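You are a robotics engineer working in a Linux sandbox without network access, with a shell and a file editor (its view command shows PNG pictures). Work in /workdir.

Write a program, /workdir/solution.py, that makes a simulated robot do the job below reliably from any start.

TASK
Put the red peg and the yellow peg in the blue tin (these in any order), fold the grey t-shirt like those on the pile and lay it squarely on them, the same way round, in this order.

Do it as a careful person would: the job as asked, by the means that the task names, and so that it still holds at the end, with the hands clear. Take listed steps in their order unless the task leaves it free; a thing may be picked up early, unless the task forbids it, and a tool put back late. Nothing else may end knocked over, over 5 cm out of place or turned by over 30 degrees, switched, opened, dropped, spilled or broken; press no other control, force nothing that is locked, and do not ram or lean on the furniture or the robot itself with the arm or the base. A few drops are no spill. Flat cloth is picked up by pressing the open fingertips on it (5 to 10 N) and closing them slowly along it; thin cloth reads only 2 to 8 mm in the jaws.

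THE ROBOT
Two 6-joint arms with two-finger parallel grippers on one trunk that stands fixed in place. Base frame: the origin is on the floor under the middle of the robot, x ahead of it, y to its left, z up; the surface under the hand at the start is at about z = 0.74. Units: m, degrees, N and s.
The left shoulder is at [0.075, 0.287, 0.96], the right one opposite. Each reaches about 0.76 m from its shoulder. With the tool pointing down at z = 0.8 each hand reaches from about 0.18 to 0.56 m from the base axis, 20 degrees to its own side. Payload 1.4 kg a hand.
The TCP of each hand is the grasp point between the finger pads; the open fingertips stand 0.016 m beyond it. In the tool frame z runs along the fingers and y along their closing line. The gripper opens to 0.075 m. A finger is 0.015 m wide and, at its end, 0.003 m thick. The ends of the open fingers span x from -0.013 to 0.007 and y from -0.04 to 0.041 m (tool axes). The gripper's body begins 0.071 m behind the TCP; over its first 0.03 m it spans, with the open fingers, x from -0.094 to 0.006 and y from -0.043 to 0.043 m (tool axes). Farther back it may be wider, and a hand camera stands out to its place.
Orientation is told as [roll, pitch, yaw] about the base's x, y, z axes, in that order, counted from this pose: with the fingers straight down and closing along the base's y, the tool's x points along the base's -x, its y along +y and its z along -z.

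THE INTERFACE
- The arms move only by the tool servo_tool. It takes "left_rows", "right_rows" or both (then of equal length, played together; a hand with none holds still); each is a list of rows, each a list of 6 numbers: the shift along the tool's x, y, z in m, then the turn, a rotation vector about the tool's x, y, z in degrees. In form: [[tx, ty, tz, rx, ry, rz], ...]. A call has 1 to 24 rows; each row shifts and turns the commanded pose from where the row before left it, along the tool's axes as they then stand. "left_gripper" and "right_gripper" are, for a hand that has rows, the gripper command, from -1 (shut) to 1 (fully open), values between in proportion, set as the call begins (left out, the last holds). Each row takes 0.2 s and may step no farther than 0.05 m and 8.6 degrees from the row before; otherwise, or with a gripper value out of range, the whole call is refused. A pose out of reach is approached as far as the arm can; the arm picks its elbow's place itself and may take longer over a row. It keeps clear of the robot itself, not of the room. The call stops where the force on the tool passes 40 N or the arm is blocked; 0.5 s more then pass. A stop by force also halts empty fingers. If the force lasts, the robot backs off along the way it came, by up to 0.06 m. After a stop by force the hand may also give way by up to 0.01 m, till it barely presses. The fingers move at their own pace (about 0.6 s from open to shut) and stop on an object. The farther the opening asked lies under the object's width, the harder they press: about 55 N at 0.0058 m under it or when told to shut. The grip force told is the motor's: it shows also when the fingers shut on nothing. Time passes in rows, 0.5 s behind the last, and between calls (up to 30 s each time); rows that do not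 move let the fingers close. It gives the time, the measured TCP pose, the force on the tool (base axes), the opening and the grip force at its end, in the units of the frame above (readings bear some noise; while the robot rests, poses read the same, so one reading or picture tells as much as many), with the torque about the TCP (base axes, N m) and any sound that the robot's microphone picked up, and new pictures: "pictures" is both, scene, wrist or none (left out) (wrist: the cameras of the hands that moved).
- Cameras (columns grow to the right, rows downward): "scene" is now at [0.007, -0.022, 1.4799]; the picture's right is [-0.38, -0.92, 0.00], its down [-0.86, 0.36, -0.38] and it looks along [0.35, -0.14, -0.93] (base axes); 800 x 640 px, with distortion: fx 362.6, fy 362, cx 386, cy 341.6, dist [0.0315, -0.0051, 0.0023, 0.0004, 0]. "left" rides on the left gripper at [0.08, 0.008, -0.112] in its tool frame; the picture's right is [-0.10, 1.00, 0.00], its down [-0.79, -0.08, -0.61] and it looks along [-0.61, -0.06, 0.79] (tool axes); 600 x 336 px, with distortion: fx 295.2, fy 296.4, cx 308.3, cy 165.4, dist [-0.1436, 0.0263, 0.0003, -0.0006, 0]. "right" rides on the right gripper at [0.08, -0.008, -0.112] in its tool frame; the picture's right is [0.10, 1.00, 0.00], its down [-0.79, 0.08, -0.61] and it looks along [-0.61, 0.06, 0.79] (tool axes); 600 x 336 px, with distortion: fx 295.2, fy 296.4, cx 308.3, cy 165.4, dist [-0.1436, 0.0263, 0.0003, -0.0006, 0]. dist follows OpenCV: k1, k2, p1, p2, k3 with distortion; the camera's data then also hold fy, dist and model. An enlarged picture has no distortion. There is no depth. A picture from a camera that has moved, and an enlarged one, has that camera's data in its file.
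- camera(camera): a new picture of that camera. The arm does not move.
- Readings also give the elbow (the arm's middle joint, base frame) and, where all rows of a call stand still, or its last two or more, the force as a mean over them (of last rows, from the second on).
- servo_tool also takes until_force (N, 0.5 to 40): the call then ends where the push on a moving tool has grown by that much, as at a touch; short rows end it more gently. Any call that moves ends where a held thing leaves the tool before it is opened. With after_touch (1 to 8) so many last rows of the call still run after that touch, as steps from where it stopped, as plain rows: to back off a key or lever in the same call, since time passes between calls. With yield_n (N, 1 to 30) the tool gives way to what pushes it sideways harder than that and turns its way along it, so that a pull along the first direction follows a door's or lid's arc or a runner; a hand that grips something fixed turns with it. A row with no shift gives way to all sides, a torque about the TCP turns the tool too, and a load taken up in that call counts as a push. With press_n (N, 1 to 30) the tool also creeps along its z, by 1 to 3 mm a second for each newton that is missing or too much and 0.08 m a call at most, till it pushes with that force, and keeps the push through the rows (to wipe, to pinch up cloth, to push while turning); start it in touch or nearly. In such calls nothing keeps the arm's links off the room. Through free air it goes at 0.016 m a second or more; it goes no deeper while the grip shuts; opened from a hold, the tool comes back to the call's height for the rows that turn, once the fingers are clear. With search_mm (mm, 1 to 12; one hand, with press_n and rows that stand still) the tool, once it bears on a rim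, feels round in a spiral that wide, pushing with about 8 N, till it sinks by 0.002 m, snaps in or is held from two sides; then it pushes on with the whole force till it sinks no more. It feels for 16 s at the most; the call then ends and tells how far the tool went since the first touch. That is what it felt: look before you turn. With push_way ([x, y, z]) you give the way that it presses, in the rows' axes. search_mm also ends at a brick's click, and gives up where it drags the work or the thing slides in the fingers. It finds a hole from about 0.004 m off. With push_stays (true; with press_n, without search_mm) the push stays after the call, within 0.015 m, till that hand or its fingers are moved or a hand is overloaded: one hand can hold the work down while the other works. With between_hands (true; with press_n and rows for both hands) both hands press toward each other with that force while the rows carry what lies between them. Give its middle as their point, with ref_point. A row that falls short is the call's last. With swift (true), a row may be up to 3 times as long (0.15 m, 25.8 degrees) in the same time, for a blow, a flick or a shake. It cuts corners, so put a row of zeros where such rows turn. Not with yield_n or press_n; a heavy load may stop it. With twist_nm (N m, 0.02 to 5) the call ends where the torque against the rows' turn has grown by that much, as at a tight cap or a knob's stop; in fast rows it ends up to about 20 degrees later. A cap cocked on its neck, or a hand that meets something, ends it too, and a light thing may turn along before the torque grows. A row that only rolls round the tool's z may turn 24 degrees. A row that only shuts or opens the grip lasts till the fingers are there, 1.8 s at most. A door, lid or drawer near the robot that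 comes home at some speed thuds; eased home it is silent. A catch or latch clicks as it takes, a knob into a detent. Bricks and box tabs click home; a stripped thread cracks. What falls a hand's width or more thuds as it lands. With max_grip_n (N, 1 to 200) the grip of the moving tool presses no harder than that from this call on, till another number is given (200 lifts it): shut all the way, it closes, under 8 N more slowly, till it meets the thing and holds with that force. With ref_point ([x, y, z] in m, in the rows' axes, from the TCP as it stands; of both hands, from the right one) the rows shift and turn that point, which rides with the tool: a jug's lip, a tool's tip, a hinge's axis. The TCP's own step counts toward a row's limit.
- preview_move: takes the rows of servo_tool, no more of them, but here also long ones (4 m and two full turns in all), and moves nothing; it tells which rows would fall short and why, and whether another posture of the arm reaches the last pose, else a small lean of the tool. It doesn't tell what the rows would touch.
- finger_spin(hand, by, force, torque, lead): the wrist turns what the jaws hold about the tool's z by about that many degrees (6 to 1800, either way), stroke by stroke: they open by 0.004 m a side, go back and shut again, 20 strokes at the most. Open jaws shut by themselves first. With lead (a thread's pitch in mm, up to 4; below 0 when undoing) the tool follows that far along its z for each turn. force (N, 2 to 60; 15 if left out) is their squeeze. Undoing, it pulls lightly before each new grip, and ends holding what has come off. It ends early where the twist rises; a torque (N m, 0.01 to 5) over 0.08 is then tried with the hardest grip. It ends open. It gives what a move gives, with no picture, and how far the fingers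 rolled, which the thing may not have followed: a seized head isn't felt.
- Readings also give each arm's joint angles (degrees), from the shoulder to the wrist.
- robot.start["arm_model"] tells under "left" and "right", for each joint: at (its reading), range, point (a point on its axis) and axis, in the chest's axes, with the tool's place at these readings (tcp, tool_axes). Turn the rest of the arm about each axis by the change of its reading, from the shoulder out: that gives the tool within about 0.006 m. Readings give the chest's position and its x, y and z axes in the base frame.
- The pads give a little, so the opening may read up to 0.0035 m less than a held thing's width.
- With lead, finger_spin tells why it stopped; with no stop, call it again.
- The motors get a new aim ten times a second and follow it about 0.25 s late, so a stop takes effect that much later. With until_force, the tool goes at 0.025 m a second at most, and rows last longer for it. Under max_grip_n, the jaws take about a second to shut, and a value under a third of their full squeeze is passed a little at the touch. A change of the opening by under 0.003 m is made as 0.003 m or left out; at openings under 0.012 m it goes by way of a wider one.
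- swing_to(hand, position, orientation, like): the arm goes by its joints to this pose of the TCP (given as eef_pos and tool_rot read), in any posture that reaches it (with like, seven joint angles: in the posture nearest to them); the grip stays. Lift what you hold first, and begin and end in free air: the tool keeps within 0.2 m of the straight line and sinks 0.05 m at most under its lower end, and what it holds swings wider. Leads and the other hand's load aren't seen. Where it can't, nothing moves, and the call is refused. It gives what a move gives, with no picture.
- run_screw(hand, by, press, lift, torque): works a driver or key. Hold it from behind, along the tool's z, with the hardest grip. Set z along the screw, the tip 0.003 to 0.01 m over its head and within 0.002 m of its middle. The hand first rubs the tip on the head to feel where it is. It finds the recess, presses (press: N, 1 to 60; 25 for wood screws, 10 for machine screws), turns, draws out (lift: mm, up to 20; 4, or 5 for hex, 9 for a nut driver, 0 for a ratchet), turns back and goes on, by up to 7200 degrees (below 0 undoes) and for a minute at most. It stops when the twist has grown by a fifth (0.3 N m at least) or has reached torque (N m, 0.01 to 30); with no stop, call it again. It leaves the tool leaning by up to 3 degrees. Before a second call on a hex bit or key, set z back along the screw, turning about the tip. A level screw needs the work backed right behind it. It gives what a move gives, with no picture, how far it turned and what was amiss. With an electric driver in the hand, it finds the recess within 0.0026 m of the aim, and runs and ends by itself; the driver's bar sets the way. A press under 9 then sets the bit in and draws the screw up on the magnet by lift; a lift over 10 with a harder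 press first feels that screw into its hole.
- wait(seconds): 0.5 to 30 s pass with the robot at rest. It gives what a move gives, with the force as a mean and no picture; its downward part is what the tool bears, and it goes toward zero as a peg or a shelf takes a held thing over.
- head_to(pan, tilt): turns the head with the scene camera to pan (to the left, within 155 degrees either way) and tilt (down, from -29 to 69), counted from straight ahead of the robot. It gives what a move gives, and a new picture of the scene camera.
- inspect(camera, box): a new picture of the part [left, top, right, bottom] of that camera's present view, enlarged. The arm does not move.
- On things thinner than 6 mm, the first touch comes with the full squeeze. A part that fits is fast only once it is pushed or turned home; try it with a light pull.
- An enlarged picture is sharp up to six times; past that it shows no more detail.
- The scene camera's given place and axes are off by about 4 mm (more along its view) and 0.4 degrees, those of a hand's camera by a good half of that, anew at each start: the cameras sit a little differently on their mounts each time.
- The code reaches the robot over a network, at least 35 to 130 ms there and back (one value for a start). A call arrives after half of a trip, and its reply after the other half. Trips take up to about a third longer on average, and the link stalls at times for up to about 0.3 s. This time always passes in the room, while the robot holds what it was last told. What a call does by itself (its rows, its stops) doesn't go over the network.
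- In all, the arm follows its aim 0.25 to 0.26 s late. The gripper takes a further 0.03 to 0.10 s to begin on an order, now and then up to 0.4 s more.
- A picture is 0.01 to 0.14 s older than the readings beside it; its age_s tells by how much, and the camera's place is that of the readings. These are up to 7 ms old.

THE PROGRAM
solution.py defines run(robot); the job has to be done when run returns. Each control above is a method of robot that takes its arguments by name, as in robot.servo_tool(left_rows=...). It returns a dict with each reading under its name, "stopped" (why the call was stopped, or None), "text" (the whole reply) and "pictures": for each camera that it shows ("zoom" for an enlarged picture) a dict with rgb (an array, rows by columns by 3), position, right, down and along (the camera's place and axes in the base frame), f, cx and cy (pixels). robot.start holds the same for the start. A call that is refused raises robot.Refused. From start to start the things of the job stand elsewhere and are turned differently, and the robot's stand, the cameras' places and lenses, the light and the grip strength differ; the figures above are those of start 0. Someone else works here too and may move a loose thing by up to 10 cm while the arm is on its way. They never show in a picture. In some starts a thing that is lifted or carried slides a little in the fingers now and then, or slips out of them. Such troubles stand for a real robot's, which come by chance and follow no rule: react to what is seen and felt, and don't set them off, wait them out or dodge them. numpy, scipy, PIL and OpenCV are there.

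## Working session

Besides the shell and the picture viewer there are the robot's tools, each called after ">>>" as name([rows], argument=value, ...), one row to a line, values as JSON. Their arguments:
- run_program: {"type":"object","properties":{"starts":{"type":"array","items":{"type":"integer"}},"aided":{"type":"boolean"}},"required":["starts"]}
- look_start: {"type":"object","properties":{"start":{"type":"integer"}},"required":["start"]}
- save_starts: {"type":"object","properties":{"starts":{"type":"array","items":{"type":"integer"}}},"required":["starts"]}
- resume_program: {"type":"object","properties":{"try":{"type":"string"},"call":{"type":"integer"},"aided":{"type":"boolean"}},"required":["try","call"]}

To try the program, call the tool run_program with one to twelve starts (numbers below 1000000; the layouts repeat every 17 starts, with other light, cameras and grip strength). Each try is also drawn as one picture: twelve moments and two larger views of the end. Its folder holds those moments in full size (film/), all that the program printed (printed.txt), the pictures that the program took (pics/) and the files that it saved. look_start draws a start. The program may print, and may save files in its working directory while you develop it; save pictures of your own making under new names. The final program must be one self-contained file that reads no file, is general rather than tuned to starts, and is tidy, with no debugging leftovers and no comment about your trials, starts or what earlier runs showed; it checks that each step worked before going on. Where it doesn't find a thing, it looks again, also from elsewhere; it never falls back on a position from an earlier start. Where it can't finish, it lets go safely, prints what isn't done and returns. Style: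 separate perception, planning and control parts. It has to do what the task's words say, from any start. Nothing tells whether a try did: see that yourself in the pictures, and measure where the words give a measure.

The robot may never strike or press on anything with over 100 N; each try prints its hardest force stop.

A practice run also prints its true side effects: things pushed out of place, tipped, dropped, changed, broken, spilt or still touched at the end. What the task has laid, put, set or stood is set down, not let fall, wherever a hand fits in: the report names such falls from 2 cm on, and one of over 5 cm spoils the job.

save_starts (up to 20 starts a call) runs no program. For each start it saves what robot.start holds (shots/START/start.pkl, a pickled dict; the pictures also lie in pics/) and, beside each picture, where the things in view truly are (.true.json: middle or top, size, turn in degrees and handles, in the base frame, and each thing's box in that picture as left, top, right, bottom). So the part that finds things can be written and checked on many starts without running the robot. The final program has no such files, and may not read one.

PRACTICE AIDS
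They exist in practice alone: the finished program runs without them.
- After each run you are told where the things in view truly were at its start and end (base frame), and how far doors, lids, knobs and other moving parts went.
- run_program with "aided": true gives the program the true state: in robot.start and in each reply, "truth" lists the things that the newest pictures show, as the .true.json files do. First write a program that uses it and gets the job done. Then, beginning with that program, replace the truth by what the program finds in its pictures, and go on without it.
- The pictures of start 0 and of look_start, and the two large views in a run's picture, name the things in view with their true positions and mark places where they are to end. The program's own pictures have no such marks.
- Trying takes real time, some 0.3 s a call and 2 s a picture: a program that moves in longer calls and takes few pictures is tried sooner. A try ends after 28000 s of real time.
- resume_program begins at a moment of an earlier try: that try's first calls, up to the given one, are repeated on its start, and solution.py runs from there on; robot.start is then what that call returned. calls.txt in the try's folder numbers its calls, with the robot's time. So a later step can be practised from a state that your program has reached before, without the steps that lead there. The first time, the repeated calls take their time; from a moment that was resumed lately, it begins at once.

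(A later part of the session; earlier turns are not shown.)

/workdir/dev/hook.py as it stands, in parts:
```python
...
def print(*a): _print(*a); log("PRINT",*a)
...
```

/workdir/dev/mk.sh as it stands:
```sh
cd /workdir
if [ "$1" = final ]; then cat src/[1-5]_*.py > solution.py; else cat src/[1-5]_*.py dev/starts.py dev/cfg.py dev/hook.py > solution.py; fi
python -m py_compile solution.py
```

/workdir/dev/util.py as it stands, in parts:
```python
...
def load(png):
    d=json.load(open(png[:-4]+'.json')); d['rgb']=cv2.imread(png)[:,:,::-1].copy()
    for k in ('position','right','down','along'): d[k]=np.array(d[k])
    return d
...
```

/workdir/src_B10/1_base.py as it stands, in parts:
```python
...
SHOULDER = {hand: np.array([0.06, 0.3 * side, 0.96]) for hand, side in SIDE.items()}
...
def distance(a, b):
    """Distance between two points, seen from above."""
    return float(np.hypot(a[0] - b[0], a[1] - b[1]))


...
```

```bash
cd /workdir; cat src/2_see.py
```

```text
# ======================================================================================
# Perception
# ======================================================================================

def disc(radius):
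    size = 2 * max(1, int(round(radius))) + 1
    return cv2.getStructuringElement(cv2.MORPH_ELLIPSE, (size, size))


def opened(mask, radius):
    return cv2.morphologyEx(mask.astype(np.uint8), cv2.MORPH_OPEN, disc(radius)) > 0


def closed(mask, radius):
    return cv2.morphologyEx(mask.astype(np.uint8), cv2.MORPH_CLOSE, disc(radius)) > 0


def grown(mask, radius):
    return cv2.dilate(mask.astype(np.uint8), disc(radius)) > 0


def contours(mask, least=30):
    """The outer contours of a mask's patches of at least so many pixels, largest first."""
    found, _ = cv2.findContours(mask.astype(np.uint8), cv2.RETR_EXTERNAL, cv2.CHAIN_APPROX_NONE)
    found = sorted(found, key=cv2.contourArea, reverse=True)
    return [contour[:, 0] for contour in found if cv2.contourArea(contour) >= least]


def enclosing_box(points):
    """The smallest rectangle round points, with its u along the longer side."""
    centre, size, angle = cv2.minAreaRect(np.float32(points * 1000))
    yaw = angle if size[0] >= size[1] else angle + 90
    return Box(np.array(centre) / 1000, wrap(yaw, 180), np.sort(size)[::-1] / 1000)


class Picture:
    """A camera's picture, with its geometry and with the colours that tell the things apart.

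    Colours are ratios between channels and are counted from the green table's, so they hold
    in shadow and under a colour cast.
    """

    def __init__(self, data):
        self.position = np.array(data["position"], float)
        self.axes = np.array([data["right"], data["down"], data["along"]], float)
        self.focal = np.array([data["f"], data.get("fy", data["f"])], float)
        self.centre = np.array([data["cx"], data["cy"]], float)
        self.lens = np.array(data.get("dist", np.zeros(5)), float)
        smooth = cv2.GaussianBlur(np.float32(data["rgb"]), (0, 0), 1.0)
        red, green, blue = np.moveaxis(np.log(smooth + 6), -1, 0)
        self.shape, self.brightness = red.shape, red
        greenness = green - (red + blue) / 2
        sample = (greenness > 0.15) & (greenness < 0.35) & (red < green)
        if not sample.any():
            sample = np.ones(self.shape, bool)
        greenness, reddish, yellowish = (channel - np.median(channel[sample])
                                         for channel in (greenness, red - green, green - blue))
        self.table = opened((greenness > -0.11) & (reddish < 0.25), 1)
        self.masks = {"red": (reddish > 0.55) & (reddish - 1.3 * yellowish > 0.55),
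                      "yellow": (yellowish > 0.3) & (reddish > 0.12) & (greenness > 0.02),
                      "orange": (reddish > 0.33) & (yellowish > 0.03),
                      "blue": (reddish + yellowish < -0.33) & (reddish < 0.03)}

    def project(self, points):
        local = (np.asarray(points, float) - self.position) @ self.axes.T
        x, y = np.moveaxis(local[..., :2] / np.maximum(local[..., 2:], 1e-3), -1, 0)
        k1, k2, p1, p2, k3 = self.lens
        r2 = np.minimum(x * x + y * y, 3)
        gain = 1 + r2 * (k1 + r2 * (k2 + r2 * k3))
        bent = [x * gain + 2 * p1 * x * y + p2 * (r2 + 2 * x * x),
                y * gain + 2 * p2 * x * y + p1 * (r2 + 2 * y * y)]
        return np.stack(bent, axis=-1) * self.focal + self.centre

    def rays(self, pixels):
        flat = (np.reshape(pixels, (-1, 1, 2)) - self.centre) / self.focal
        return at_height(cv2.undistortPoints(flat, np.eye(3), self.lens)[:, 0], 1) @ self.axes

    def on_level(self, pixels, z):
        """Where the pixels' rays meet the level z."""
        rays = self.rays(pixels)
        reach = (z - self.position[2]) / np.minimum(rays[:, 2:], -0.02)
        return self.position[:2] + rays[:, :2] * reach

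    def pixels_per_metre(self, point):
        return self.focal[0] / max((point - self.position) @ self.axes[2], 0.05)

    def sample(self, image, points):
        """An image's values at the pixels of points; zero outside the picture."""
        rows_columns = self.project(points)[:, ::-1].T
        return ndimage.map_coordinates(np.float32(image), rows_columns, order=1)

    def filled(self, pixels):
        mask = np.zeros(self.shape, np.uint8)
        cv2.fillPoly(mask, [np.int32(pixels)], 1)
        return mask > 0

    def table_top(self):
        """The part of the picture that the table spans, with what lies on it."""
        patches = contours(opened(self.table, 3), least=0.01 * self.table.size)
        if not patches:
            return np.zeros(self.shape, bool)
        return self.filled(cv2.convexHull(np.vstack(patches)))

    def without_border(self, mask, width=4):
        inner = np.zeros(self.shape, bool)
        inner[width:-width, width:-width] = True
        return mask & inner


# ---------------------------------------------------------------------------- pegs and tin

def find_peg(picture, colour, ground=TABLE):
    """The peg of that colour, taken to lie at that height."""
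    mask = opened(closed(picture.masks[colour] & picture.table_top(), 4), 1)
    boxes = [enclosing_box(picture.on_level(contour, ground + PEG_SIZE[2] / 2)) for contour in contours(mask)]
    pegs = [box for box in boxes if 0.055 < box.size[0] < 0.125 and 0.008 < box.size[1] < 0.05]
    return min(pegs, key=lambda box: abs(box.size[0] - PEG_SIZE[0]), default=None)


def tin_shell(tin):
    """Points round the tin's foot and rim."""
    half = TIN_INSIDE / 2 + TIN_WALL
    corner = half - [(0, 0.008), (0.0024, 0.0024), (0.008, 0)]
    ring = tin.to_base(np.vstack([corner * signs for signs in ((1, 1), (1, -1), (-1, 1), (-1, -1))]))
    return np.vstack([at_height(ring, TABLE), at_height(ring, TIN_RIM)])


def silhouette(picture, points):
    pixels = picture.project(points)
    return pixels[cv2.convexHull(np.float32(pixels), returnPoints=False)[:, 0]]


def convex_part(pixels):
    """Those of a patch's border pixels that lie on its convex hull."""
    hull = np.float64(cv2.convexHull(pixels)[:, 0])
    return pixels[signed_distance(hull, pixels) > -2]


def find_tin(picture):
    """The inside of the blue tin, from a picture of the scene camera."""
    best, best_share = None, 0.55
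    for contour in contours(closed(opened(picture.masks["blue"], 1), 2), least=150):
        rough = enclosing_box(picture.on_level(contour, (TABLE + TIN_RIM) / 2))
        if not 0.08 < rough.size[1] <= rough.size[0] < 0.19:
            continue
        unit = picture.pixels_per_metre(at_height(rough.origin, TABLE))
        patch = picture.filled(contour)
        if picture.table[grown(patch, 0.015 * unit) & ~grown(patch, 0.005 * unit)].mean() < 0.4:
            continue
        edge = convex_part(contour)
        edge = edge[::max(1, len(edge) // 100)]

        def misfit(place):
            shell = silhouette(picture, tin_shell(Frame(place[:2], place[2])))
            return signed_distance(shell, edge) / unit + 0.002      # its colour fades before its edge

        for yaw in (-65, -20, 25, 70):
            place = robust_fit(misfit, [*rough.origin, yaw], [0.02, 0.02, 30], (0.006, 0.002))
            share = np.mean(np.exp(-(misfit(place) / 0.004) ** 2))
            if share > best_share:
                best, best_share = Box(place[:2], wrap(place[2], 180), TIN_INSIDE), share
    return best


def peg_is_in_tin(picture, colour, tin):
    """Whether the peg shows within the tin's rim, and nowhere across it."""
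    rim = picture.project(at_height(tin.polygon, TIN_RIM))
    unit = picture.pixels_per_metre(at_height(tin.origin, TIN_RIM))
    pixels = np.argwhere(opened(picture.masks[colour], 1))[:, ::-1]
    if not len(pixels):
        return False
    gaps = signed_distance(rim, pixels) / unit
    inside, across = np.sum(gaps < 0), np.sum((gaps > 0.004) & (gaps < 0.04))
    return inside / unit ** 2 > 1e-4 and across < 0.03 * inside


# ---------------------------------------------------------------------------- cloth

@dataclass(frozen=True)
class Outline:
    """A patch of cloth: all of its contour, and the points of it that border on bare table."""
    contour: np.ndarray
    edge: np.ndarray
    z: float

    @property
    def area(self):
        return cv2.contourArea(np.float32(self.contour))

    @property
    def middle(self):
        moments = cv2.moments(np.float32(self.contour))
        return np.array([moments["m10"], moments["m01"]]) / moments["m00"]

    def extreme(self, way):
        """The point that lies farthest that way."""
        reach = self.contour @ way
        return self.contour[reach > reach.max() - 0.002].mean(axis=0)

    def tangents(self, points):
        """The ways along the contour at these points, with the cloth to their left."""
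        return np.transpose([signed_distance(self.contour, points + step) - signed_distance(self.contour, points - step)
                             for step in np.array([(0, -0.005), (0.005, 0)])]) / 0.01


def cloth_mask(picture, unit):
    """What is light and without colour on the table."""
    weight = np.float32(picture.table)
    blur = (int(0.3 * unit) | 1,) * 2
    table_brightness = cv2.blur(picture.brightness * weight, blur) / (cv2.blur(weight, blur) + 1e-6)
    dark = opened(~picture.table & (picture.brightness < table_brightness), 0.012 * unit)
    coloured = grown(opened(np.any(list(picture.masks.values()), axis=0), 0.002 * unit), 2)
    plate = Box(np.array([PLATE_FRONT - 0.08, 0]), 0, np.array([0.16, 2 * PLATE_HALF_WIDTH]))
    own = picture.filled(picture.project(at_height(along_sides(plate.polygon, 0.05), PLATE_TOP)))
    return picture.table_top() & ~picture.table & ~grown(dark, 2) & ~coloured & ~own


def cloth_outlines(picture, z, without=None, pieces=False):
    """The garments on the table, largest first; with pieces, also such parts of them as are in view."""
    unit = picture.pixels_per_metre(np.array([0.45, -0.2, TABLE]))
    cloth = cloth_mask(picture, unit)
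    if without is not None:
        cloth &= ~grown(picture.filled(picture.project(at_height(without.contour, without.z))), 0.002 * unit)
    inner = picture.without_border(np.ones(picture.shape, bool))
    bordering = inner & grown(picture.table, 2) & ~grown(~picture.table_top(), 0.004 * unit)
    outlines = []
    for contour in contours(opened(cloth, 0.004 * unit), least=(0.001 if pieces else 0.012) * unit ** 2):
        columns, rows = contour[::max(1, int(0.003 * unit))].T
        on_table = bordering[rows, columns]
        if on_table.mean() > (0.05 if pieces else 0.4) and (pieces or inner[rows, columns].all()):
            points = picture.on_level(np.c_[columns, rows], z)
            outlines.append(Outline(points, points[on_table], z))
    return sorted(outlines, key=lambda outline: -outline.area)


def cloth_edges(picture, z):
    """The points where cloth borders on bare table, also where the arms cut it up in the picture."""
    return np.vstack([np.zeros((0, 2))] + [outline.edge for outline in cloth_outlines(picture, z, pieces=True)])


def find_shirt(picture, z=TABLE + LAYER, pile=None):
    """The outline of the shirt, however far it is folded; pile is the pile's outline, once known."""
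    return next(iter(cloth_outlines(picture, z, pile)), None)


def folds_made(outline):
    """How many of its three folds the shirt has had."""
    if enclosing_box(outline.contour).size[0] < 0.7 * SHIRT_LENGTH:
        return 3
    return int(np.argmin(np.abs(outline.area - np.array([0.195, 0.145, 0.099]))))


def share_on(polygon, points):
    """The share of points that lie on the polygon's outline."""
    return np.mean(np.abs(signed_distance(polygon, points)) < 0.007)


EDGE_SCALES = (0.03, 0.01, 0.003)


def completed(outline, polygon):
    """The outline with the shirt's polygon for its contour, and for its edge where the arms' plate hides that."""
    near = np.array([point for point in along_sides(polygon) if point[0] < PLATE_FRONT + 0.05]).reshape(-1, 2)
    hidden = near[np.linalg.norm(near[:, None] - outline.edge, axis=-1).min(axis=1) > 0.01]
    return Outline(polygon, np.vstack([outline.edge, hidden]), outline.z)


def find_flat_shirt(picture):
    """The frame at the middle of the flat shirt's hem, and the shirt's outline."""
    polygon, outline = shirt_polygon({}), find_shirt(picture)
    if outline is None:
        return None
    place = robust_fit(lambda p: signed_distance(polygon, Frame(p[:2], p[2]).to_own(outline.edge)),
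                       [*(outline.middle - [SHIRT_LENGTH / 2, 0]), 0], [0.1, 0.1, 30], EDGE_SCALES)
    shirt = Frame(place[:2], place[2])
    if share_on(polygon, shirt.to_own(outline.edge)) < 0.4:
        return None
    return shirt, completed(outline, shirt.to_base(polygon))


def find_half_folded_shirt(picture, expected):
    """The shirt's frame, its outline, and the v of its left fold at hem and shoulder."""
    outline = find_shirt(picture)
    if outline is None:
        return None
    place = robust_fit(
        lambda p: signed_distance(shirt_polygon({"left": p[3:]}), Frame(p[:2], p[2]).to_own(outline.edge)),
        [*expected.origin, expected.yaw, HALF_WIDTH, HALF_WIDTH], [0.05, 0.05, 15, 0.02, 0.02], EDGE_SCALES)
    shirt, left_fold = Frame(place[:2], place[2]), place[3:]
    polygon = shirt.to_base(shirt_polygon({"left": left_fold}))
    return (shirt, completed(outline, polygon), left_fold) if share_on(polygon, outline.edge) > 0.4 else None


def find_lifted_shirt(picture, expected, side, folds):
    """The shirt's frame while the hands hold up that side of it."""
    polygon, points = shirt_polygon(folds), cloth_edges(picture, TABLE + LAYER)
    own = expected.to_own(points)
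    points = points[(SIDE[side] * own[:, 1] < 0.09) & (np.abs(signed_distance(polygon, own)) < 0.06)]
    if len(points) < 60:
        return None
    place = robust_fit(lambda p: signed_distance(polygon, Frame(p[:2], p[2]).to_own(points)),
                       [*expected.origin, expected.yaw], [0.03, 0.03, 6], EDGE_SCALES)
    shirt = Frame(place[:2], place[2])
    return shirt if share_on(polygon, shirt.to_own(points)) > 0.5 else None


def find_held_fold(picture, expected, side, folds):
    """How wide that side is at hem and shoulder, while the hands still hold it."""
    points = cloth_edges(picture, TABLE + 2 * LAYER)
    points = points[np.abs(signed_distance(shirt_polygon(folds), expected.to_own(points))) < 0.04]
    if len(points) < 60:
        return None

    def misfit(p):
        return signed_distance(shirt_polygon({**folds, side: p[3:]}), Frame(p[:2], p[2]).to_own(points))

    place = robust_fit(misfit, [*expected.origin, expected.yaw, *folds[side]], [0.005, 0.005, 1, 0.02, 0.02], EDGE_SCALES[1:])
    return place[3:] if np.mean(np.abs(misfit(place)) < 0.007) > 0.5 else None


def fit_box(outline, yaw, size):
    """The rectangle along an outline; of its ways round, the one most like that yaw and size."""
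    rough = enclosing_box(outline.contour)
    ways = ((wrap(rough.yaw - yaw, 180), rough.size), (wrap(rough.yaw + 90 - yaw, 180), rough.size[::-1]))
    turn, _ = min(ways, key=lambda way: (way[0] / 30) ** 2 + (distance(way[1], size) / 0.025) ** 2)
    place = robust_fit(lambda p: signed_distance(Box(p[:2], p[2], p[3:]).polygon, outline.edge),
                       [*outline.middle, yaw + turn, *size], [0.05, 0.05, 20, 0.03, 0.03], (0.03, 0.012, 0.005))
    return Box(place[:2], place[2], place[3:])


def is_neat(bundle, outline):
    return np.abs(bundle.size - FOLDED_SIZE).max() < 0.025 and share_on(bundle.polygon, outline.edge) > 0.8


def find_pile(picture, shirt_at):
    """The rectangle and the outline of the pile, which is apart from the shirt being folded."""
    piles = []
    for outline in cloth_outlines(picture, PILE_TOP - 0.008):
        if signed_distance(outline.contour, shirt_at)[0] < 0:
            continue
        box = fit_box(outline, 0, FOLDED_SIZE)
        if np.abs(box.size - FOLDED_SIZE).max() < 0.045 and share_on(box.polygon, outline.edge) > 0.4:
            middle = box.to_base([(FOLDED_SIZE[0] - box.size[0]) / 3, 0])   # its collar end slopes away
            piles.append((Box(middle, box.yaw, FOLDED_SIZE), outline))
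    return min(piles, key=lambda pile: distance(pile[0].origin, shirt_at), default=None)


def find_trailing_corner(picture, expected, pull):
    """The corner of a bundle that is being drawn along pull; the hand may hide the rest."""
    points = cloth_edges(picture, TABLE + 2 * LAYER)
    points = points[np.linalg.norm(points - expected, axis=1) < 0.12]
    if len(points) < 20:
        return None
    corner = Outline(points, points, TABLE).extreme(-pull)
    return corner if distance(corner, expected) < 0.08 else None


def find_overhang(picture, pile):
    """How far the garments on and beside the pile reach beyond its edges."""
    outlines = [outline for outline in cloth_outlines(picture, PILE_TOP) if distance(outline.middle, pile.origin) < 0.45]
    if not any(distance(outline.middle, pile.origin) < 0.2 for outline in outlines):
        return None
    stack = np.vstack([at_height(pile.polygon, z) for z in (TABLE + 0.01, PILE_TOP + 0.03)])
    allowed = picture.on_level(silhouette(picture, stack), PILE_TOP)
    return float(np.percentile(signed_distance(allowed, np.vstack([outline.edge for outline in outlines])), 98))


def find_hem(picture, expected):
    """The frame at the middle of a strip's near end; the hands may hide the rest of the strip."""
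    points = cloth_edges(picture, TABLE + 2 * LAYER)
    points = points[(np.abs(expected.to_own(points) - [0.03, 0]) < [0.13, 0.16]).all(axis=1)]
    if len(points) < 40:
        return None

    def misfit(place):
        end = np.array([(0, 0.5), (0, -0.5), (1, -0.5), (1, 0.5)]) * [1, place[3]]
        return signed_distance(end, Frame(place[:2], place[2]).to_own(points))

    nearest = expected.to_base([np.percentile(expected.to_own(points)[:, 0], 15), 0])
    place = robust_fit(misfit, [*nearest, expected.yaw, 0.2], [0.03, 0.03, 6, 0.03], (0.02, 0.006))
    return Frame(place[:2], place[2]) if np.mean(np.abs(misfit(place)) < 0.01) > 0.5 else None


def find_far_fold(picture, hem):
    """How far from the hem the fold lies on the left and on the right; the hands may hide the rest."""
    points = hem.to_own(cloth_edges(picture, TABLE + 3 * LAYER))
    u, v = points[(np.abs(points - [FOLDED_SIZE[0], 0]) < [0.05, 0.085]).all(axis=1)].T
    if len(u) < 25:
        return None
    return robust_fit(lambda ends: np.interp(-v, [-0.09, 0.09], ends) - u, [np.median(u)] * 2, [0.03] * 2, EDGE_SCALES)


# ---------------------------------------------------------------------------- from a hand

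# Where a hand's own fingers show in its camera, as shares of the picture's width and height.
FINGERS_IN_VIEW = np.array([(0.41, 0.33), (0.625, 0.33), (0.83, 0.74), (0.83, 1), (0.2, 1), (0.2, 0.74)])
SHUT_FINGERS_IN_VIEW = np.array([(0.47, 0.35), (0.565, 0.35), (0.71, 0.76), (0.72, 1), (0.31, 1), (0.32, 0.76)])


def seen_from(error, tip, points):
    """Points as the readings place them for a hand that is off by error (shift, then turn)."""
    turn = Rotation.from_rotvec(error[3:], degrees=True).as_matrix()
    return (points - tip - error[:3]) @ turn + tip


def bare_table(picture):
    """Where a hand's camera shows the table, with its flecks and stains."""
    return closed(picture.table | picture.masks["orange"], 2)


def in_view(picture):
    """Where a hand's camera is not hindered by its open fingers."""
    return ~picture.filled(FINGERS_IN_VIEW * picture.shape[::-1])


def edge_gaps(table, view, pixels, ways, reach=70):
    """How far along its way from each pixel the nearest step from cloth to table lies; inf if none does.

    Where the cloth runs on to the picture's border, the step lies at least that far on.
    """
    steps = np.arange(-reach, reach + 1)
    lines = np.moveaxis(pixels[:, None] + steps[:, None] * ways[:, None], -1, 0)[::-1]
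    bare, seen, inside = (ndimage.map_coordinates(mask, lines, order=0) for mask in (table, view, np.ones_like(view)))
    leaves_cloth = (seen & ~bare)[:, :-1] & (seen & bare | ~inside & (steps > 0))[:, 1:]
    gaps = np.where(leaves_cloth, steps[:-1] + 0.5, np.inf)
    return gaps[np.arange(len(gaps)), np.abs(gaps).argmin(axis=1)]


def hand_error(picture, tip, outline, radius, least_share):
    """How a hand is truly shifted and turned from its reading, by where its camera shows an outline.

    None if no more than that share of the outline's points in view can be matched.
    """
    points = outline.edge[np.linalg.norm(outline.edge - tip[:2], axis=1) < radius]
    tangents = at_height(outline.tangents(points), 0)
    points, table, view = at_height(points, outline.z), bare_table(picture), in_view(picture)

    def in_picture(error, points):
        return picture.project(seen_from(error, tip, points))

    def matches(error):
        pixels = in_picture(error, points)
        along = in_picture(error, points + 0.001 * tangents) - pixels
        ways = along[:, ::-1] * [-1, 1] / (np.linalg.norm(along, axis=1, keepdims=True) + 1e-9)
        return pixels, ways, edge_gaps(table, view, pixels, ways)

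    error, scales = np.zeros(6), (40, 20, 10, 5, 2.5)
    for stage in range(1, len(scales) + 1):
        pixels, ways, gaps = matches(error)
        met = np.isfinite(gaps)
        error = robust_fit(lambda error: ((in_picture(error, points) - pixels) * ways).sum(axis=1)[met] - gaps[met],
                           np.zeros(6), [0.008] * 3 + [3.5] * 3, scales[:stage])
    gaps = matches(error)[2][picture.sample(view, seen_from(error, tip, points)) > 0.5]
    trusted = len(gaps) >= 8 and np.mean(np.abs(gaps) < 4) > least_share and np.abs(error[:3]).max() < 0.045
    return error if trusted else None


def depth_on_cloth(picture, tip, error, spot, inward):
    """How far inside the cloth's edge a spot lies, by the camera of a hand that is off by error."""
    table, steps, depths = bare_table(picture), np.arange(-0.03, 0.065, 0.001), []
    for aside in (-0.005, 0, 0.005):
        line = Frame(spot[:2], heading(inward)).to_base(np.c_[steps, np.full(len(steps), aside)])
        bare = picture.sample(table, seen_from(error, tip, at_height(line, TABLE + LAYER))) > 0.5
        edges = [steps[i] for i in range(len(steps) - 15) if bare[i] and not bare[i + 1:i + 16].any()]
        if edges:
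            depths.append(-min(edges, key=abs))
    return float(np.median(depths)) if depths else None


def tin_from_hand(picture, tip, expected):
    """The tin, placed as the readings of the hand whose camera shows it would place it."""
    blue = closed(opened(picture.masks["blue"], 1), 2)
    hidden = (grown(picture.masks["red"] | picture.masks["yellow"], 3)
              | picture.filled(SHUT_FINGERS_IN_VIEW * picture.shape[::-1]))
    parts = contours(blue & picture.table_top(), least=150)
    if not parts:
        return None
    edge = convex_part(np.vstack(parts))
    rough = picture.on_level((edge.min(axis=0) + edge.max(axis=0)) / 2, (TABLE + TIN_RIM) / 2)[0]
    edge = edge[picture.without_border(~hidden)[edge[:, 1], edge[:, 0]]]
    if len(edge) < 40:
        return None
    edge = edge[::max(1, len(edge) // 150)]

    def misfit(place):
        shell = seen_from(np.r_[0, 0, place[3:], 0], tip, tin_shell(Frame(place[:2], place[2])))
        return signed_distance(silhouette(picture, shell), edge) + 1.5     # the pixels lie inside its edge

    best, best_share = None, 0.5
    for guess in (expected.origin, rough):
        place = robust_fit(misfit, [*guess, expected.yaw, 0, 0, 0],
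                           [0.03, 0.03, 10, 0.006, 3, 3], (20, 6, 2))
        share = np.mean(np.abs(misfit(place)) < 2.5)
        if share > best_share:
            best, best_share = Box(place[:2], place[2], TIN_INSIDE), share + 0.1
    return best


def peg_in_hand(picture, colour, middle, axes):
    """How far the held peg has slid from where it is thought to be, by its end nearer the camera.

    The fingers hide and shade the other end. The axes are the peg's: along, across and up.
    """
    parts = contours(closed(opened(picture.masks[colour], 1), 3), least=100)
    if not parts:
        return 0.0
    rays, underside = picture.rays(np.vstack(parts)), middle - PEG_SIZE[2] / 2 * axes[2]
    points = picture.position + rays * ((underside - picture.position) @ axes[2] / (rays @ axes[2]))[:, None]
    along, across, _ = axes @ (points - underside).T
    along = along[(np.abs(across) < 0.02) & (np.abs(along) < PEG_SIZE[0])]
    return float(np.percentile(along, 1) + PEG_SIZE[0] / 2) if len(along) > 20 else 0.0


class Eyes:
    """Takes the scene camera's pictures, and looks again when a thing is not found."""

    HEAD_POSES = ((-20, 62), (0, 55), (-40, 55))

    def __init__(self, robot):
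        self.robot = robot
        self.head = None
        self.overview = None

    def whole(self, head=HEAD_POSES[0]):
        if head == self.head:
            reply = self.robot.camera(camera="scene")
        else:
            reply = self.robot.head_to(pan=head[0], tilt=head[1])
        self.head, self.overview = head, Picture(reply["pictures"]["scene"])
        return self.overview

    def close_up(self, place, radius):
        if self.head != self.HEAD_POSES[0]:
            self.whole()
        ring = at_height([place[:2] + radius * direction(a) for a in range(0, 360, 30)], TABLE)
        pixels = self.overview.project(ring)
        limit = np.array(self.overview.shape[::-1])
        low = np.clip(pixels.min(axis=0), 0, limit - 60)
        high = np.clip(pixels.max(axis=0), low + 60, limit)
        reply = self.robot.inspect(camera="scene", box=[int(x) for x in (*low, *high)])
        return Picture(reply["pictures"]["zoom"])

    def glance(self, finder, place, radius):
        """What finder makes of a single picture, taken while the hands hold something."""
        return finder(self.close_up(place, radius))

    def pictures(self, place, radius):
        if place is not None:
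            yield self.close_up(place, radius)
        for head in self.HEAD_POSES:
            yield self.whole(head)

    def find(self, name, finder, place=None, radius=0.35):
        """What finder makes of the first picture that shows the thing."""
        for picture in self.pictures(place, radius):
            found = finder(picture)
            if found is not None:
                return found
        raise Setback(f"the {name} was not found")
```

```bash
cd /workdir; cat dev/pegs.py; cat dev/cfg_peg.py; cat dev/hook.py | head -120; ls runs | tail -30
```

```text
exec(open('/workdir/dev/lib.py').read())
for r in runs(sys.argv[1]):
    col='red peg'
    for l in open(r+'/log.txt'):
        if l.startswith('== 1'): col='yellow peg'
        if 'peg_in_hand' in l: slid=l.split(':')[1].strip()[:7]
        if not l.startswith('PEG'): continue
        d=eval(l[4:]); T={t['name']:t for t in d['truth']}
        if 'peg tin' in T: tin=T['peg tin']
        if col not in T: print(name(r),col[0],d['name'],'no truth'); continue
        p=np.array(T[col]['centre']); tt=np.array(tin.get('top') or tin['centre'])
        F=Frame(np.zeros(2),d['read'][3])
        bel=F.to_own(np.array(d['mid'][:2])-d['tin'][:2]); tru=F.to_own(p[:2]-tt[:2]); goal=F.to_own(np.array(d['gmid'][:2])-d['tin'][:2])
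        print(f"{name(r):>3} {col[0]} {d['name']:8s} far {distance(tt,SHOULDER['left']):.2f} goal {np.round(goal*1000)} read {np.round(bel*1000)} true {np.round(tru*1000)} err {np.round((tru-bel)*1000)} z {d['gmid'][2]:.3f} {d['mid'][2]:.3f} {p[2]:.3f} tilt {d['read'][4]:.0f} pegpitch {np.degrees(np.arcsin(d['along'][2])):.0f} T {T[col].get('tilt')} yawerr {wrap(T[col]['yaw']-heading(d['along']),180):.0f} vs tin {wrap(T[col]['yaw']-tin['yaw']-90,90):.0f}",'slid '+slid if d['name']=='taken' else '')

TRACE="tin_from_hand peg_in_hand"
WATCH=("red peg","yellow peg","peg tin")
STEPS=range(2)
V={}
def SETUP(job): pass
def FINISH(job): job.eyes.close_up(job.tin.origin,0.12)
def plain(v):
    if isinstance(v,dict): return {k:plain(x) for k,x in v.items()}
    if isinstance(v,Frame): return (*np.round(v.origin,4).tolist(),round(float(v.yaw),2))
    if isinstance(v,Pose): return (*np.round(v.tip,4).tolist(),*np.round(v.angles,1).tolist())
    if isinstance(v,np.ndarray): return np.round(v,4).tolist()
    if isinstance(v,(tuple,list)): return [plain(x) for x in v]
    if isinstance(v,(np.floating,float)): return round(float(v),4)
    return v
def NOTE(name,**info): log("NOTE",repr(dict(name=name,**plain(info))))
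def PEGPEEK(job,name,held,tin,goal,shoot=True):
    r=job.arms.robot
    if shoot: job.arms.look("left")
    read=job.arms.reading("left")
    log("PEG",repr(dict(name=name,**plain(dict(read=read,goal=goal,tin=tin,mid=read.tcp+read.axes@held.middle,along=read.axes@held.axes[0],gmid=goal.tcp+goal.axes@held.middle,held=held.middle,haxes=held.axes)),truth=[t for t in r.last.get("truth",[]) if t["name"] in WATCH])))


# ---------------------------------------------------------------- DEV HOOK
import pickle, traceback, time as _time
np.set_printoptions(precision=4, suppress=True, linewidth=220)
_LOG = open("log.txt", "w")
_print=print
def log(*a): _print(*a, file=_LOG, flush=True)
def short(v):
    if isinstance(v, Box): return f"Box({v.origin},{v.yaw:.1f},{v.size})"
    if isinstance(v, Frame): return f"Frame({v.origin},{v.yaw:.1f})"
    if isinstance(v, Outline): return f"Outline(area {v.area:.4f})"
    if isinstance(v, Pose): return f"Pose({v.tip},{np.round(v.angles)})"
    if isinstance(v, tuple): return "(" + ", ".join(map(short, v)) + ")"
    return str(v)
def traced(name):
    f = globals()[name]
    def g(*a, **k):
        r = f(*a, **k); log(f"   > {name}: {short(r)}"); return r
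    globals()[name] = g
for _n in TRACE.split(): traced(_n)
def print(*a): _print(*a); log("PRINT",*a)
_follow=Arms.follow
def follow(self,paths,*a,**k):
    try: return _follow(self,paths,*a,**k)
    finally: log("      d",*[f"{h[0]}{np.round(1000*(self.pose(h).tip-p[-1].tip))}" for h,p in paths.items()])
Arms.follow=follow
_eg,_he,_last=edge_gaps,hand_error,[]
def edge_gaps(*a):
    _last[:]=[_eg(*a)]; return _last[0]
def hand_error(*a):
    r=_he(*a); g=_last[0]; g=g[np.isfinite(g)]; q=np.zeros(6) if r is None else r
    log("   > fit",np.round(q[:3]*1000),np.round(q[3:],1),len(g),np.mean(np.abs(g)<4).round(2),"UNTRUSTED" if r is None else "")
    return r
class Proxy:
    def __init__(s, r): s.r = r; s.start = r.start; s.Refused = r.Refused; s.n = 0; s.truth = None; s.pics = []
    def __getattr__(s, name):
        def call(**k):
            r = getattr(s.r, name)(**k); s.n += 1; s.last = r
            o = f"{s.n:3d} {r.get('clock', 0):6.1f} {name[:5]}"
            if name == "servo_tool":
                for h in SIDE:
                    if h + "_rows" in k:
                        a = tool_axes(r[h + "_tool_rot"][2], -r[h + "_tool_rot"][1], r[h + "_tool_rot"][0])
                        p = Pose(np.array(r[h + "_eef_pos"]) + tip_offset(a), a)
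                        o += f" {h[0]}{len(k[h + '_rows'])} {np.round(p.tip, 3)} {np.round(p.angles)} F{np.round(r[h + '_ft_force'])} w{r[h + '_grip_width'] * 1000:.1f} g{r[h + '_grasp_force']:.0f}"
                if "press_n" in k: o += " P"
            for c in r.get("pictures", {}): o += " pic:" + c
            log(o, r.get("stopped") or "")
            for l in r["text"].split("\n"):
                if l and not l.startswith(("left_", "right_", "clock", "chest", "head", "left joints", "right joints", "stops so", "stopped in")) and name == "servo_tool": log("      !", l[:250])
            if r.get("truth") and ("scene" in r["pictures"] or "zoom" in r["pictures"]):
                t = [(t["name"], t.get("own_corners"), t.get("neck"), t.get("top_z"), t.get("corners"), t.get("centre")) if t["name"] == "grey t-shirt" else (t["name"], t.get("centre", t.get("top")), t["yaw"], t.get("tilt")) for t in r["truth"] if t["name"] in WATCH]
                if t != s.truth and t: log("      T", *t)
                s.truth = t
            return r
        return call
def run(robot):
    robot = Proxy(robot); job = Job(robot)
    SETUP(job)
    for i, (name, *step) in enumerate(job.steps()):
        if i not in STEPS: continue
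        log(f"== {i} {name}; after call {robot.n}; tin={short(job.tin)} shirt={short(job.shirt)} bundle={short(job.bundle)} pile={short(job.pile)}")
        try:
            if not job.attempt(name,*step): print("GAVE UP",name); break
        except Exception:
            log(traceback.format_exc()); print("CRASH", traceback.format_exc()[-600:]); break
    log(f"== end; after call {robot.n}; tin={short(job.tin)} shirt={short(job.shirt)} bundle={short(job.bundle)} pile={short(job.pile)}")
    try: job.make_safe() if any(job.arms.opening(h)<0.02 for h in SIDE) else job.arms.park(); FINISH(job)
    except Exception as e: print('END',e)
055_start25
055_start3
055_start41
055_start6
055_start9
056_start12
056_start14
056_start19
056_start20
056_start23
056_start26
056_start29
056_start3
056_start31
056_start33
056_start6
056_start9
057_start102
057_start103
057_start104
057_start106
057_start107
057_start109
057_start110
057_start111
057_start112
057_start113
057_start115
057_start6
058_start107
```

```bash
cd /workdir; cat > tmp/t.py <<'E'
exec(open('/workdir/dev/lib.py').read())
import json,glob
for s in range(17):
    f=glob.glob(f'shots/{s}/pics/*scene.true.json')
    if not f: print(s,'none'); continue
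    T=json.load(open(f[0])); T=T if isinstance(T,list) else T.get('things',T)
    d={t['name']:t for t in T}
    tin=d['peg tin']; tt=tin.get('top') or tin['centre']
    print(s,np.round(tt,3),'far %.2f'%distance(tt,SHOULDER['left']),'farR %.2f'%distance(tt,SHOULDER['right']),tin['yaw'],[ (np.round(d[c]['centre'][:2],2).tolist(),round(d[c]['yaw'])) for c in ('red peg','yellow peg') if c in d])
E
python tmp/t.py; grep -l "fell\|fall" runs/057_*/* 2>/dev/null | head
```

```text
0 [0.628 0.171 0.744] far 0.58 farR 0.74 -102.0 [([0.34, 0.07], -112), ([0.43, 0.08], -90)]
1 [0.618 0.217 0.744] far 0.56 farR 0.76 -102.0 [([0.33, 0.1], 145), ([0.48, 0.11], -65)]
2 [0.744 0.129 0.744] far 0.71 farR 0.81 -102.0 [([0.37, 0.11], -114), ([0.47, 0.13], -73)]
3 [0.655 0.287 0.744] far 0.60 farR 0.84 -95.0 [([0.31, 0.15], -85), ([0.41, 0.15], -92)]
4 [0.622 0.171 0.744] far 0.58 farR 0.73 -95.0 [([0.33, 0.07], -30), ([0.44, 0.09], -89)]
5 [0.586 0.18  0.744] far 0.54 farR 0.71 -97.0 [([0.24, 0.04], -25), ([0.38, 0.06], -90)]
6 [0.644 0.169 0.744] far 0.60 farR 0.75 -77.0 [([0.34, 0.06], -80), ([0.42, 0.08], -73)]
7 [0.688 0.079 0.744] far 0.67 farR 0.73 -115.0 [([0.34, 0.01], -121), ([0.4, 0.02], -86)]
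8 [0.797 0.155 0.744] far 0.75 farR 0.87 -57.0 [([0.43, 0.12], -99), ([0.5, 0.14], -89)]
9 [0.662 0.122 0.744] far 0.63 farR 0.74 -90.0 [([0.31, 0.05], -75), ([0.45, 0.09], -84)]
10 [0.635 0.219 0.744] far 0.58 farR 0.77 -109.0 [([0.29, 0.09], 147), ([0.38, 0.1], -95)]
11 [0.729 0.19  0.744] far 0.68 farR 0.83 -74.0 [([0.36, 0.14], -117), ([0.47, 0.12], -110)]
12 [0.668 0.206 0.744] far 0.62 farR 0.79 -114.0 [([0.32, 0.18], -164), ([0.54, 0.22], -51)]
13 [0.698 0.186 0.744] far 0.65 farR 0.80 -85.0 [([0.32, 0.14], -24), ([0.42, 0.1], -78)]
14 [0.627 0.185 0.744] far 0.58 farR 0.75 -80.0 [([0.33, 0.05], -91), ([0.41, 0.06], -59)]
15 [0.695 0.151 0.744] far 0.65 farR 0.78 -92.0 [([0.36, 0.07], -105), ([0.46, 0.09], -76)]
16 [0.618 0.17  0.744] far 0.57 farR 0.73 -74.0 [([0.3, 0.07], -100), ([0.43, 0.08], -94)]
runs/057_start102/solution.py
runs/057_start103/solution.py
runs/057_start104/solution.py
runs/057_start106/solution.py
runs/057_start107/solution.py
runs/057_start109/solution.py
runs/057_start110/solution.py
runs/057_start111/solution.py
runs/057_start112/solution.py
runs/057_start113/solution.py
```

```bash
cd /workdir; cp dev/cfg_peg.py dev/cfg.py; sh dev/mk.sh; cat dev/smoke.py | head -40; python dev/smoke.py 7 | tail -5
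```

```text
# runs solution.py against a stub robot whose first call ends the test
import runpy,pickle,sys,os,tempfile
S=sys.argv[1] if len(sys.argv)>1 else '0'
start=pickle.load(open(f'/workdir/shots/{S}/start.pkl','rb'))
os.chdir(tempfile.mkdtemp())
class Done(BaseException): pass
class R:
    class Refused(Exception): pass
    def __init__(s): s.start=start
    def __getattr__(s,n):
        def f(**k): raise Done(n)
        return f
try: runpy.run_path('/workdir/solution.py')['run'](R())
except Done as e: print('smoke ok',e)
smoke ok servo_tool
```

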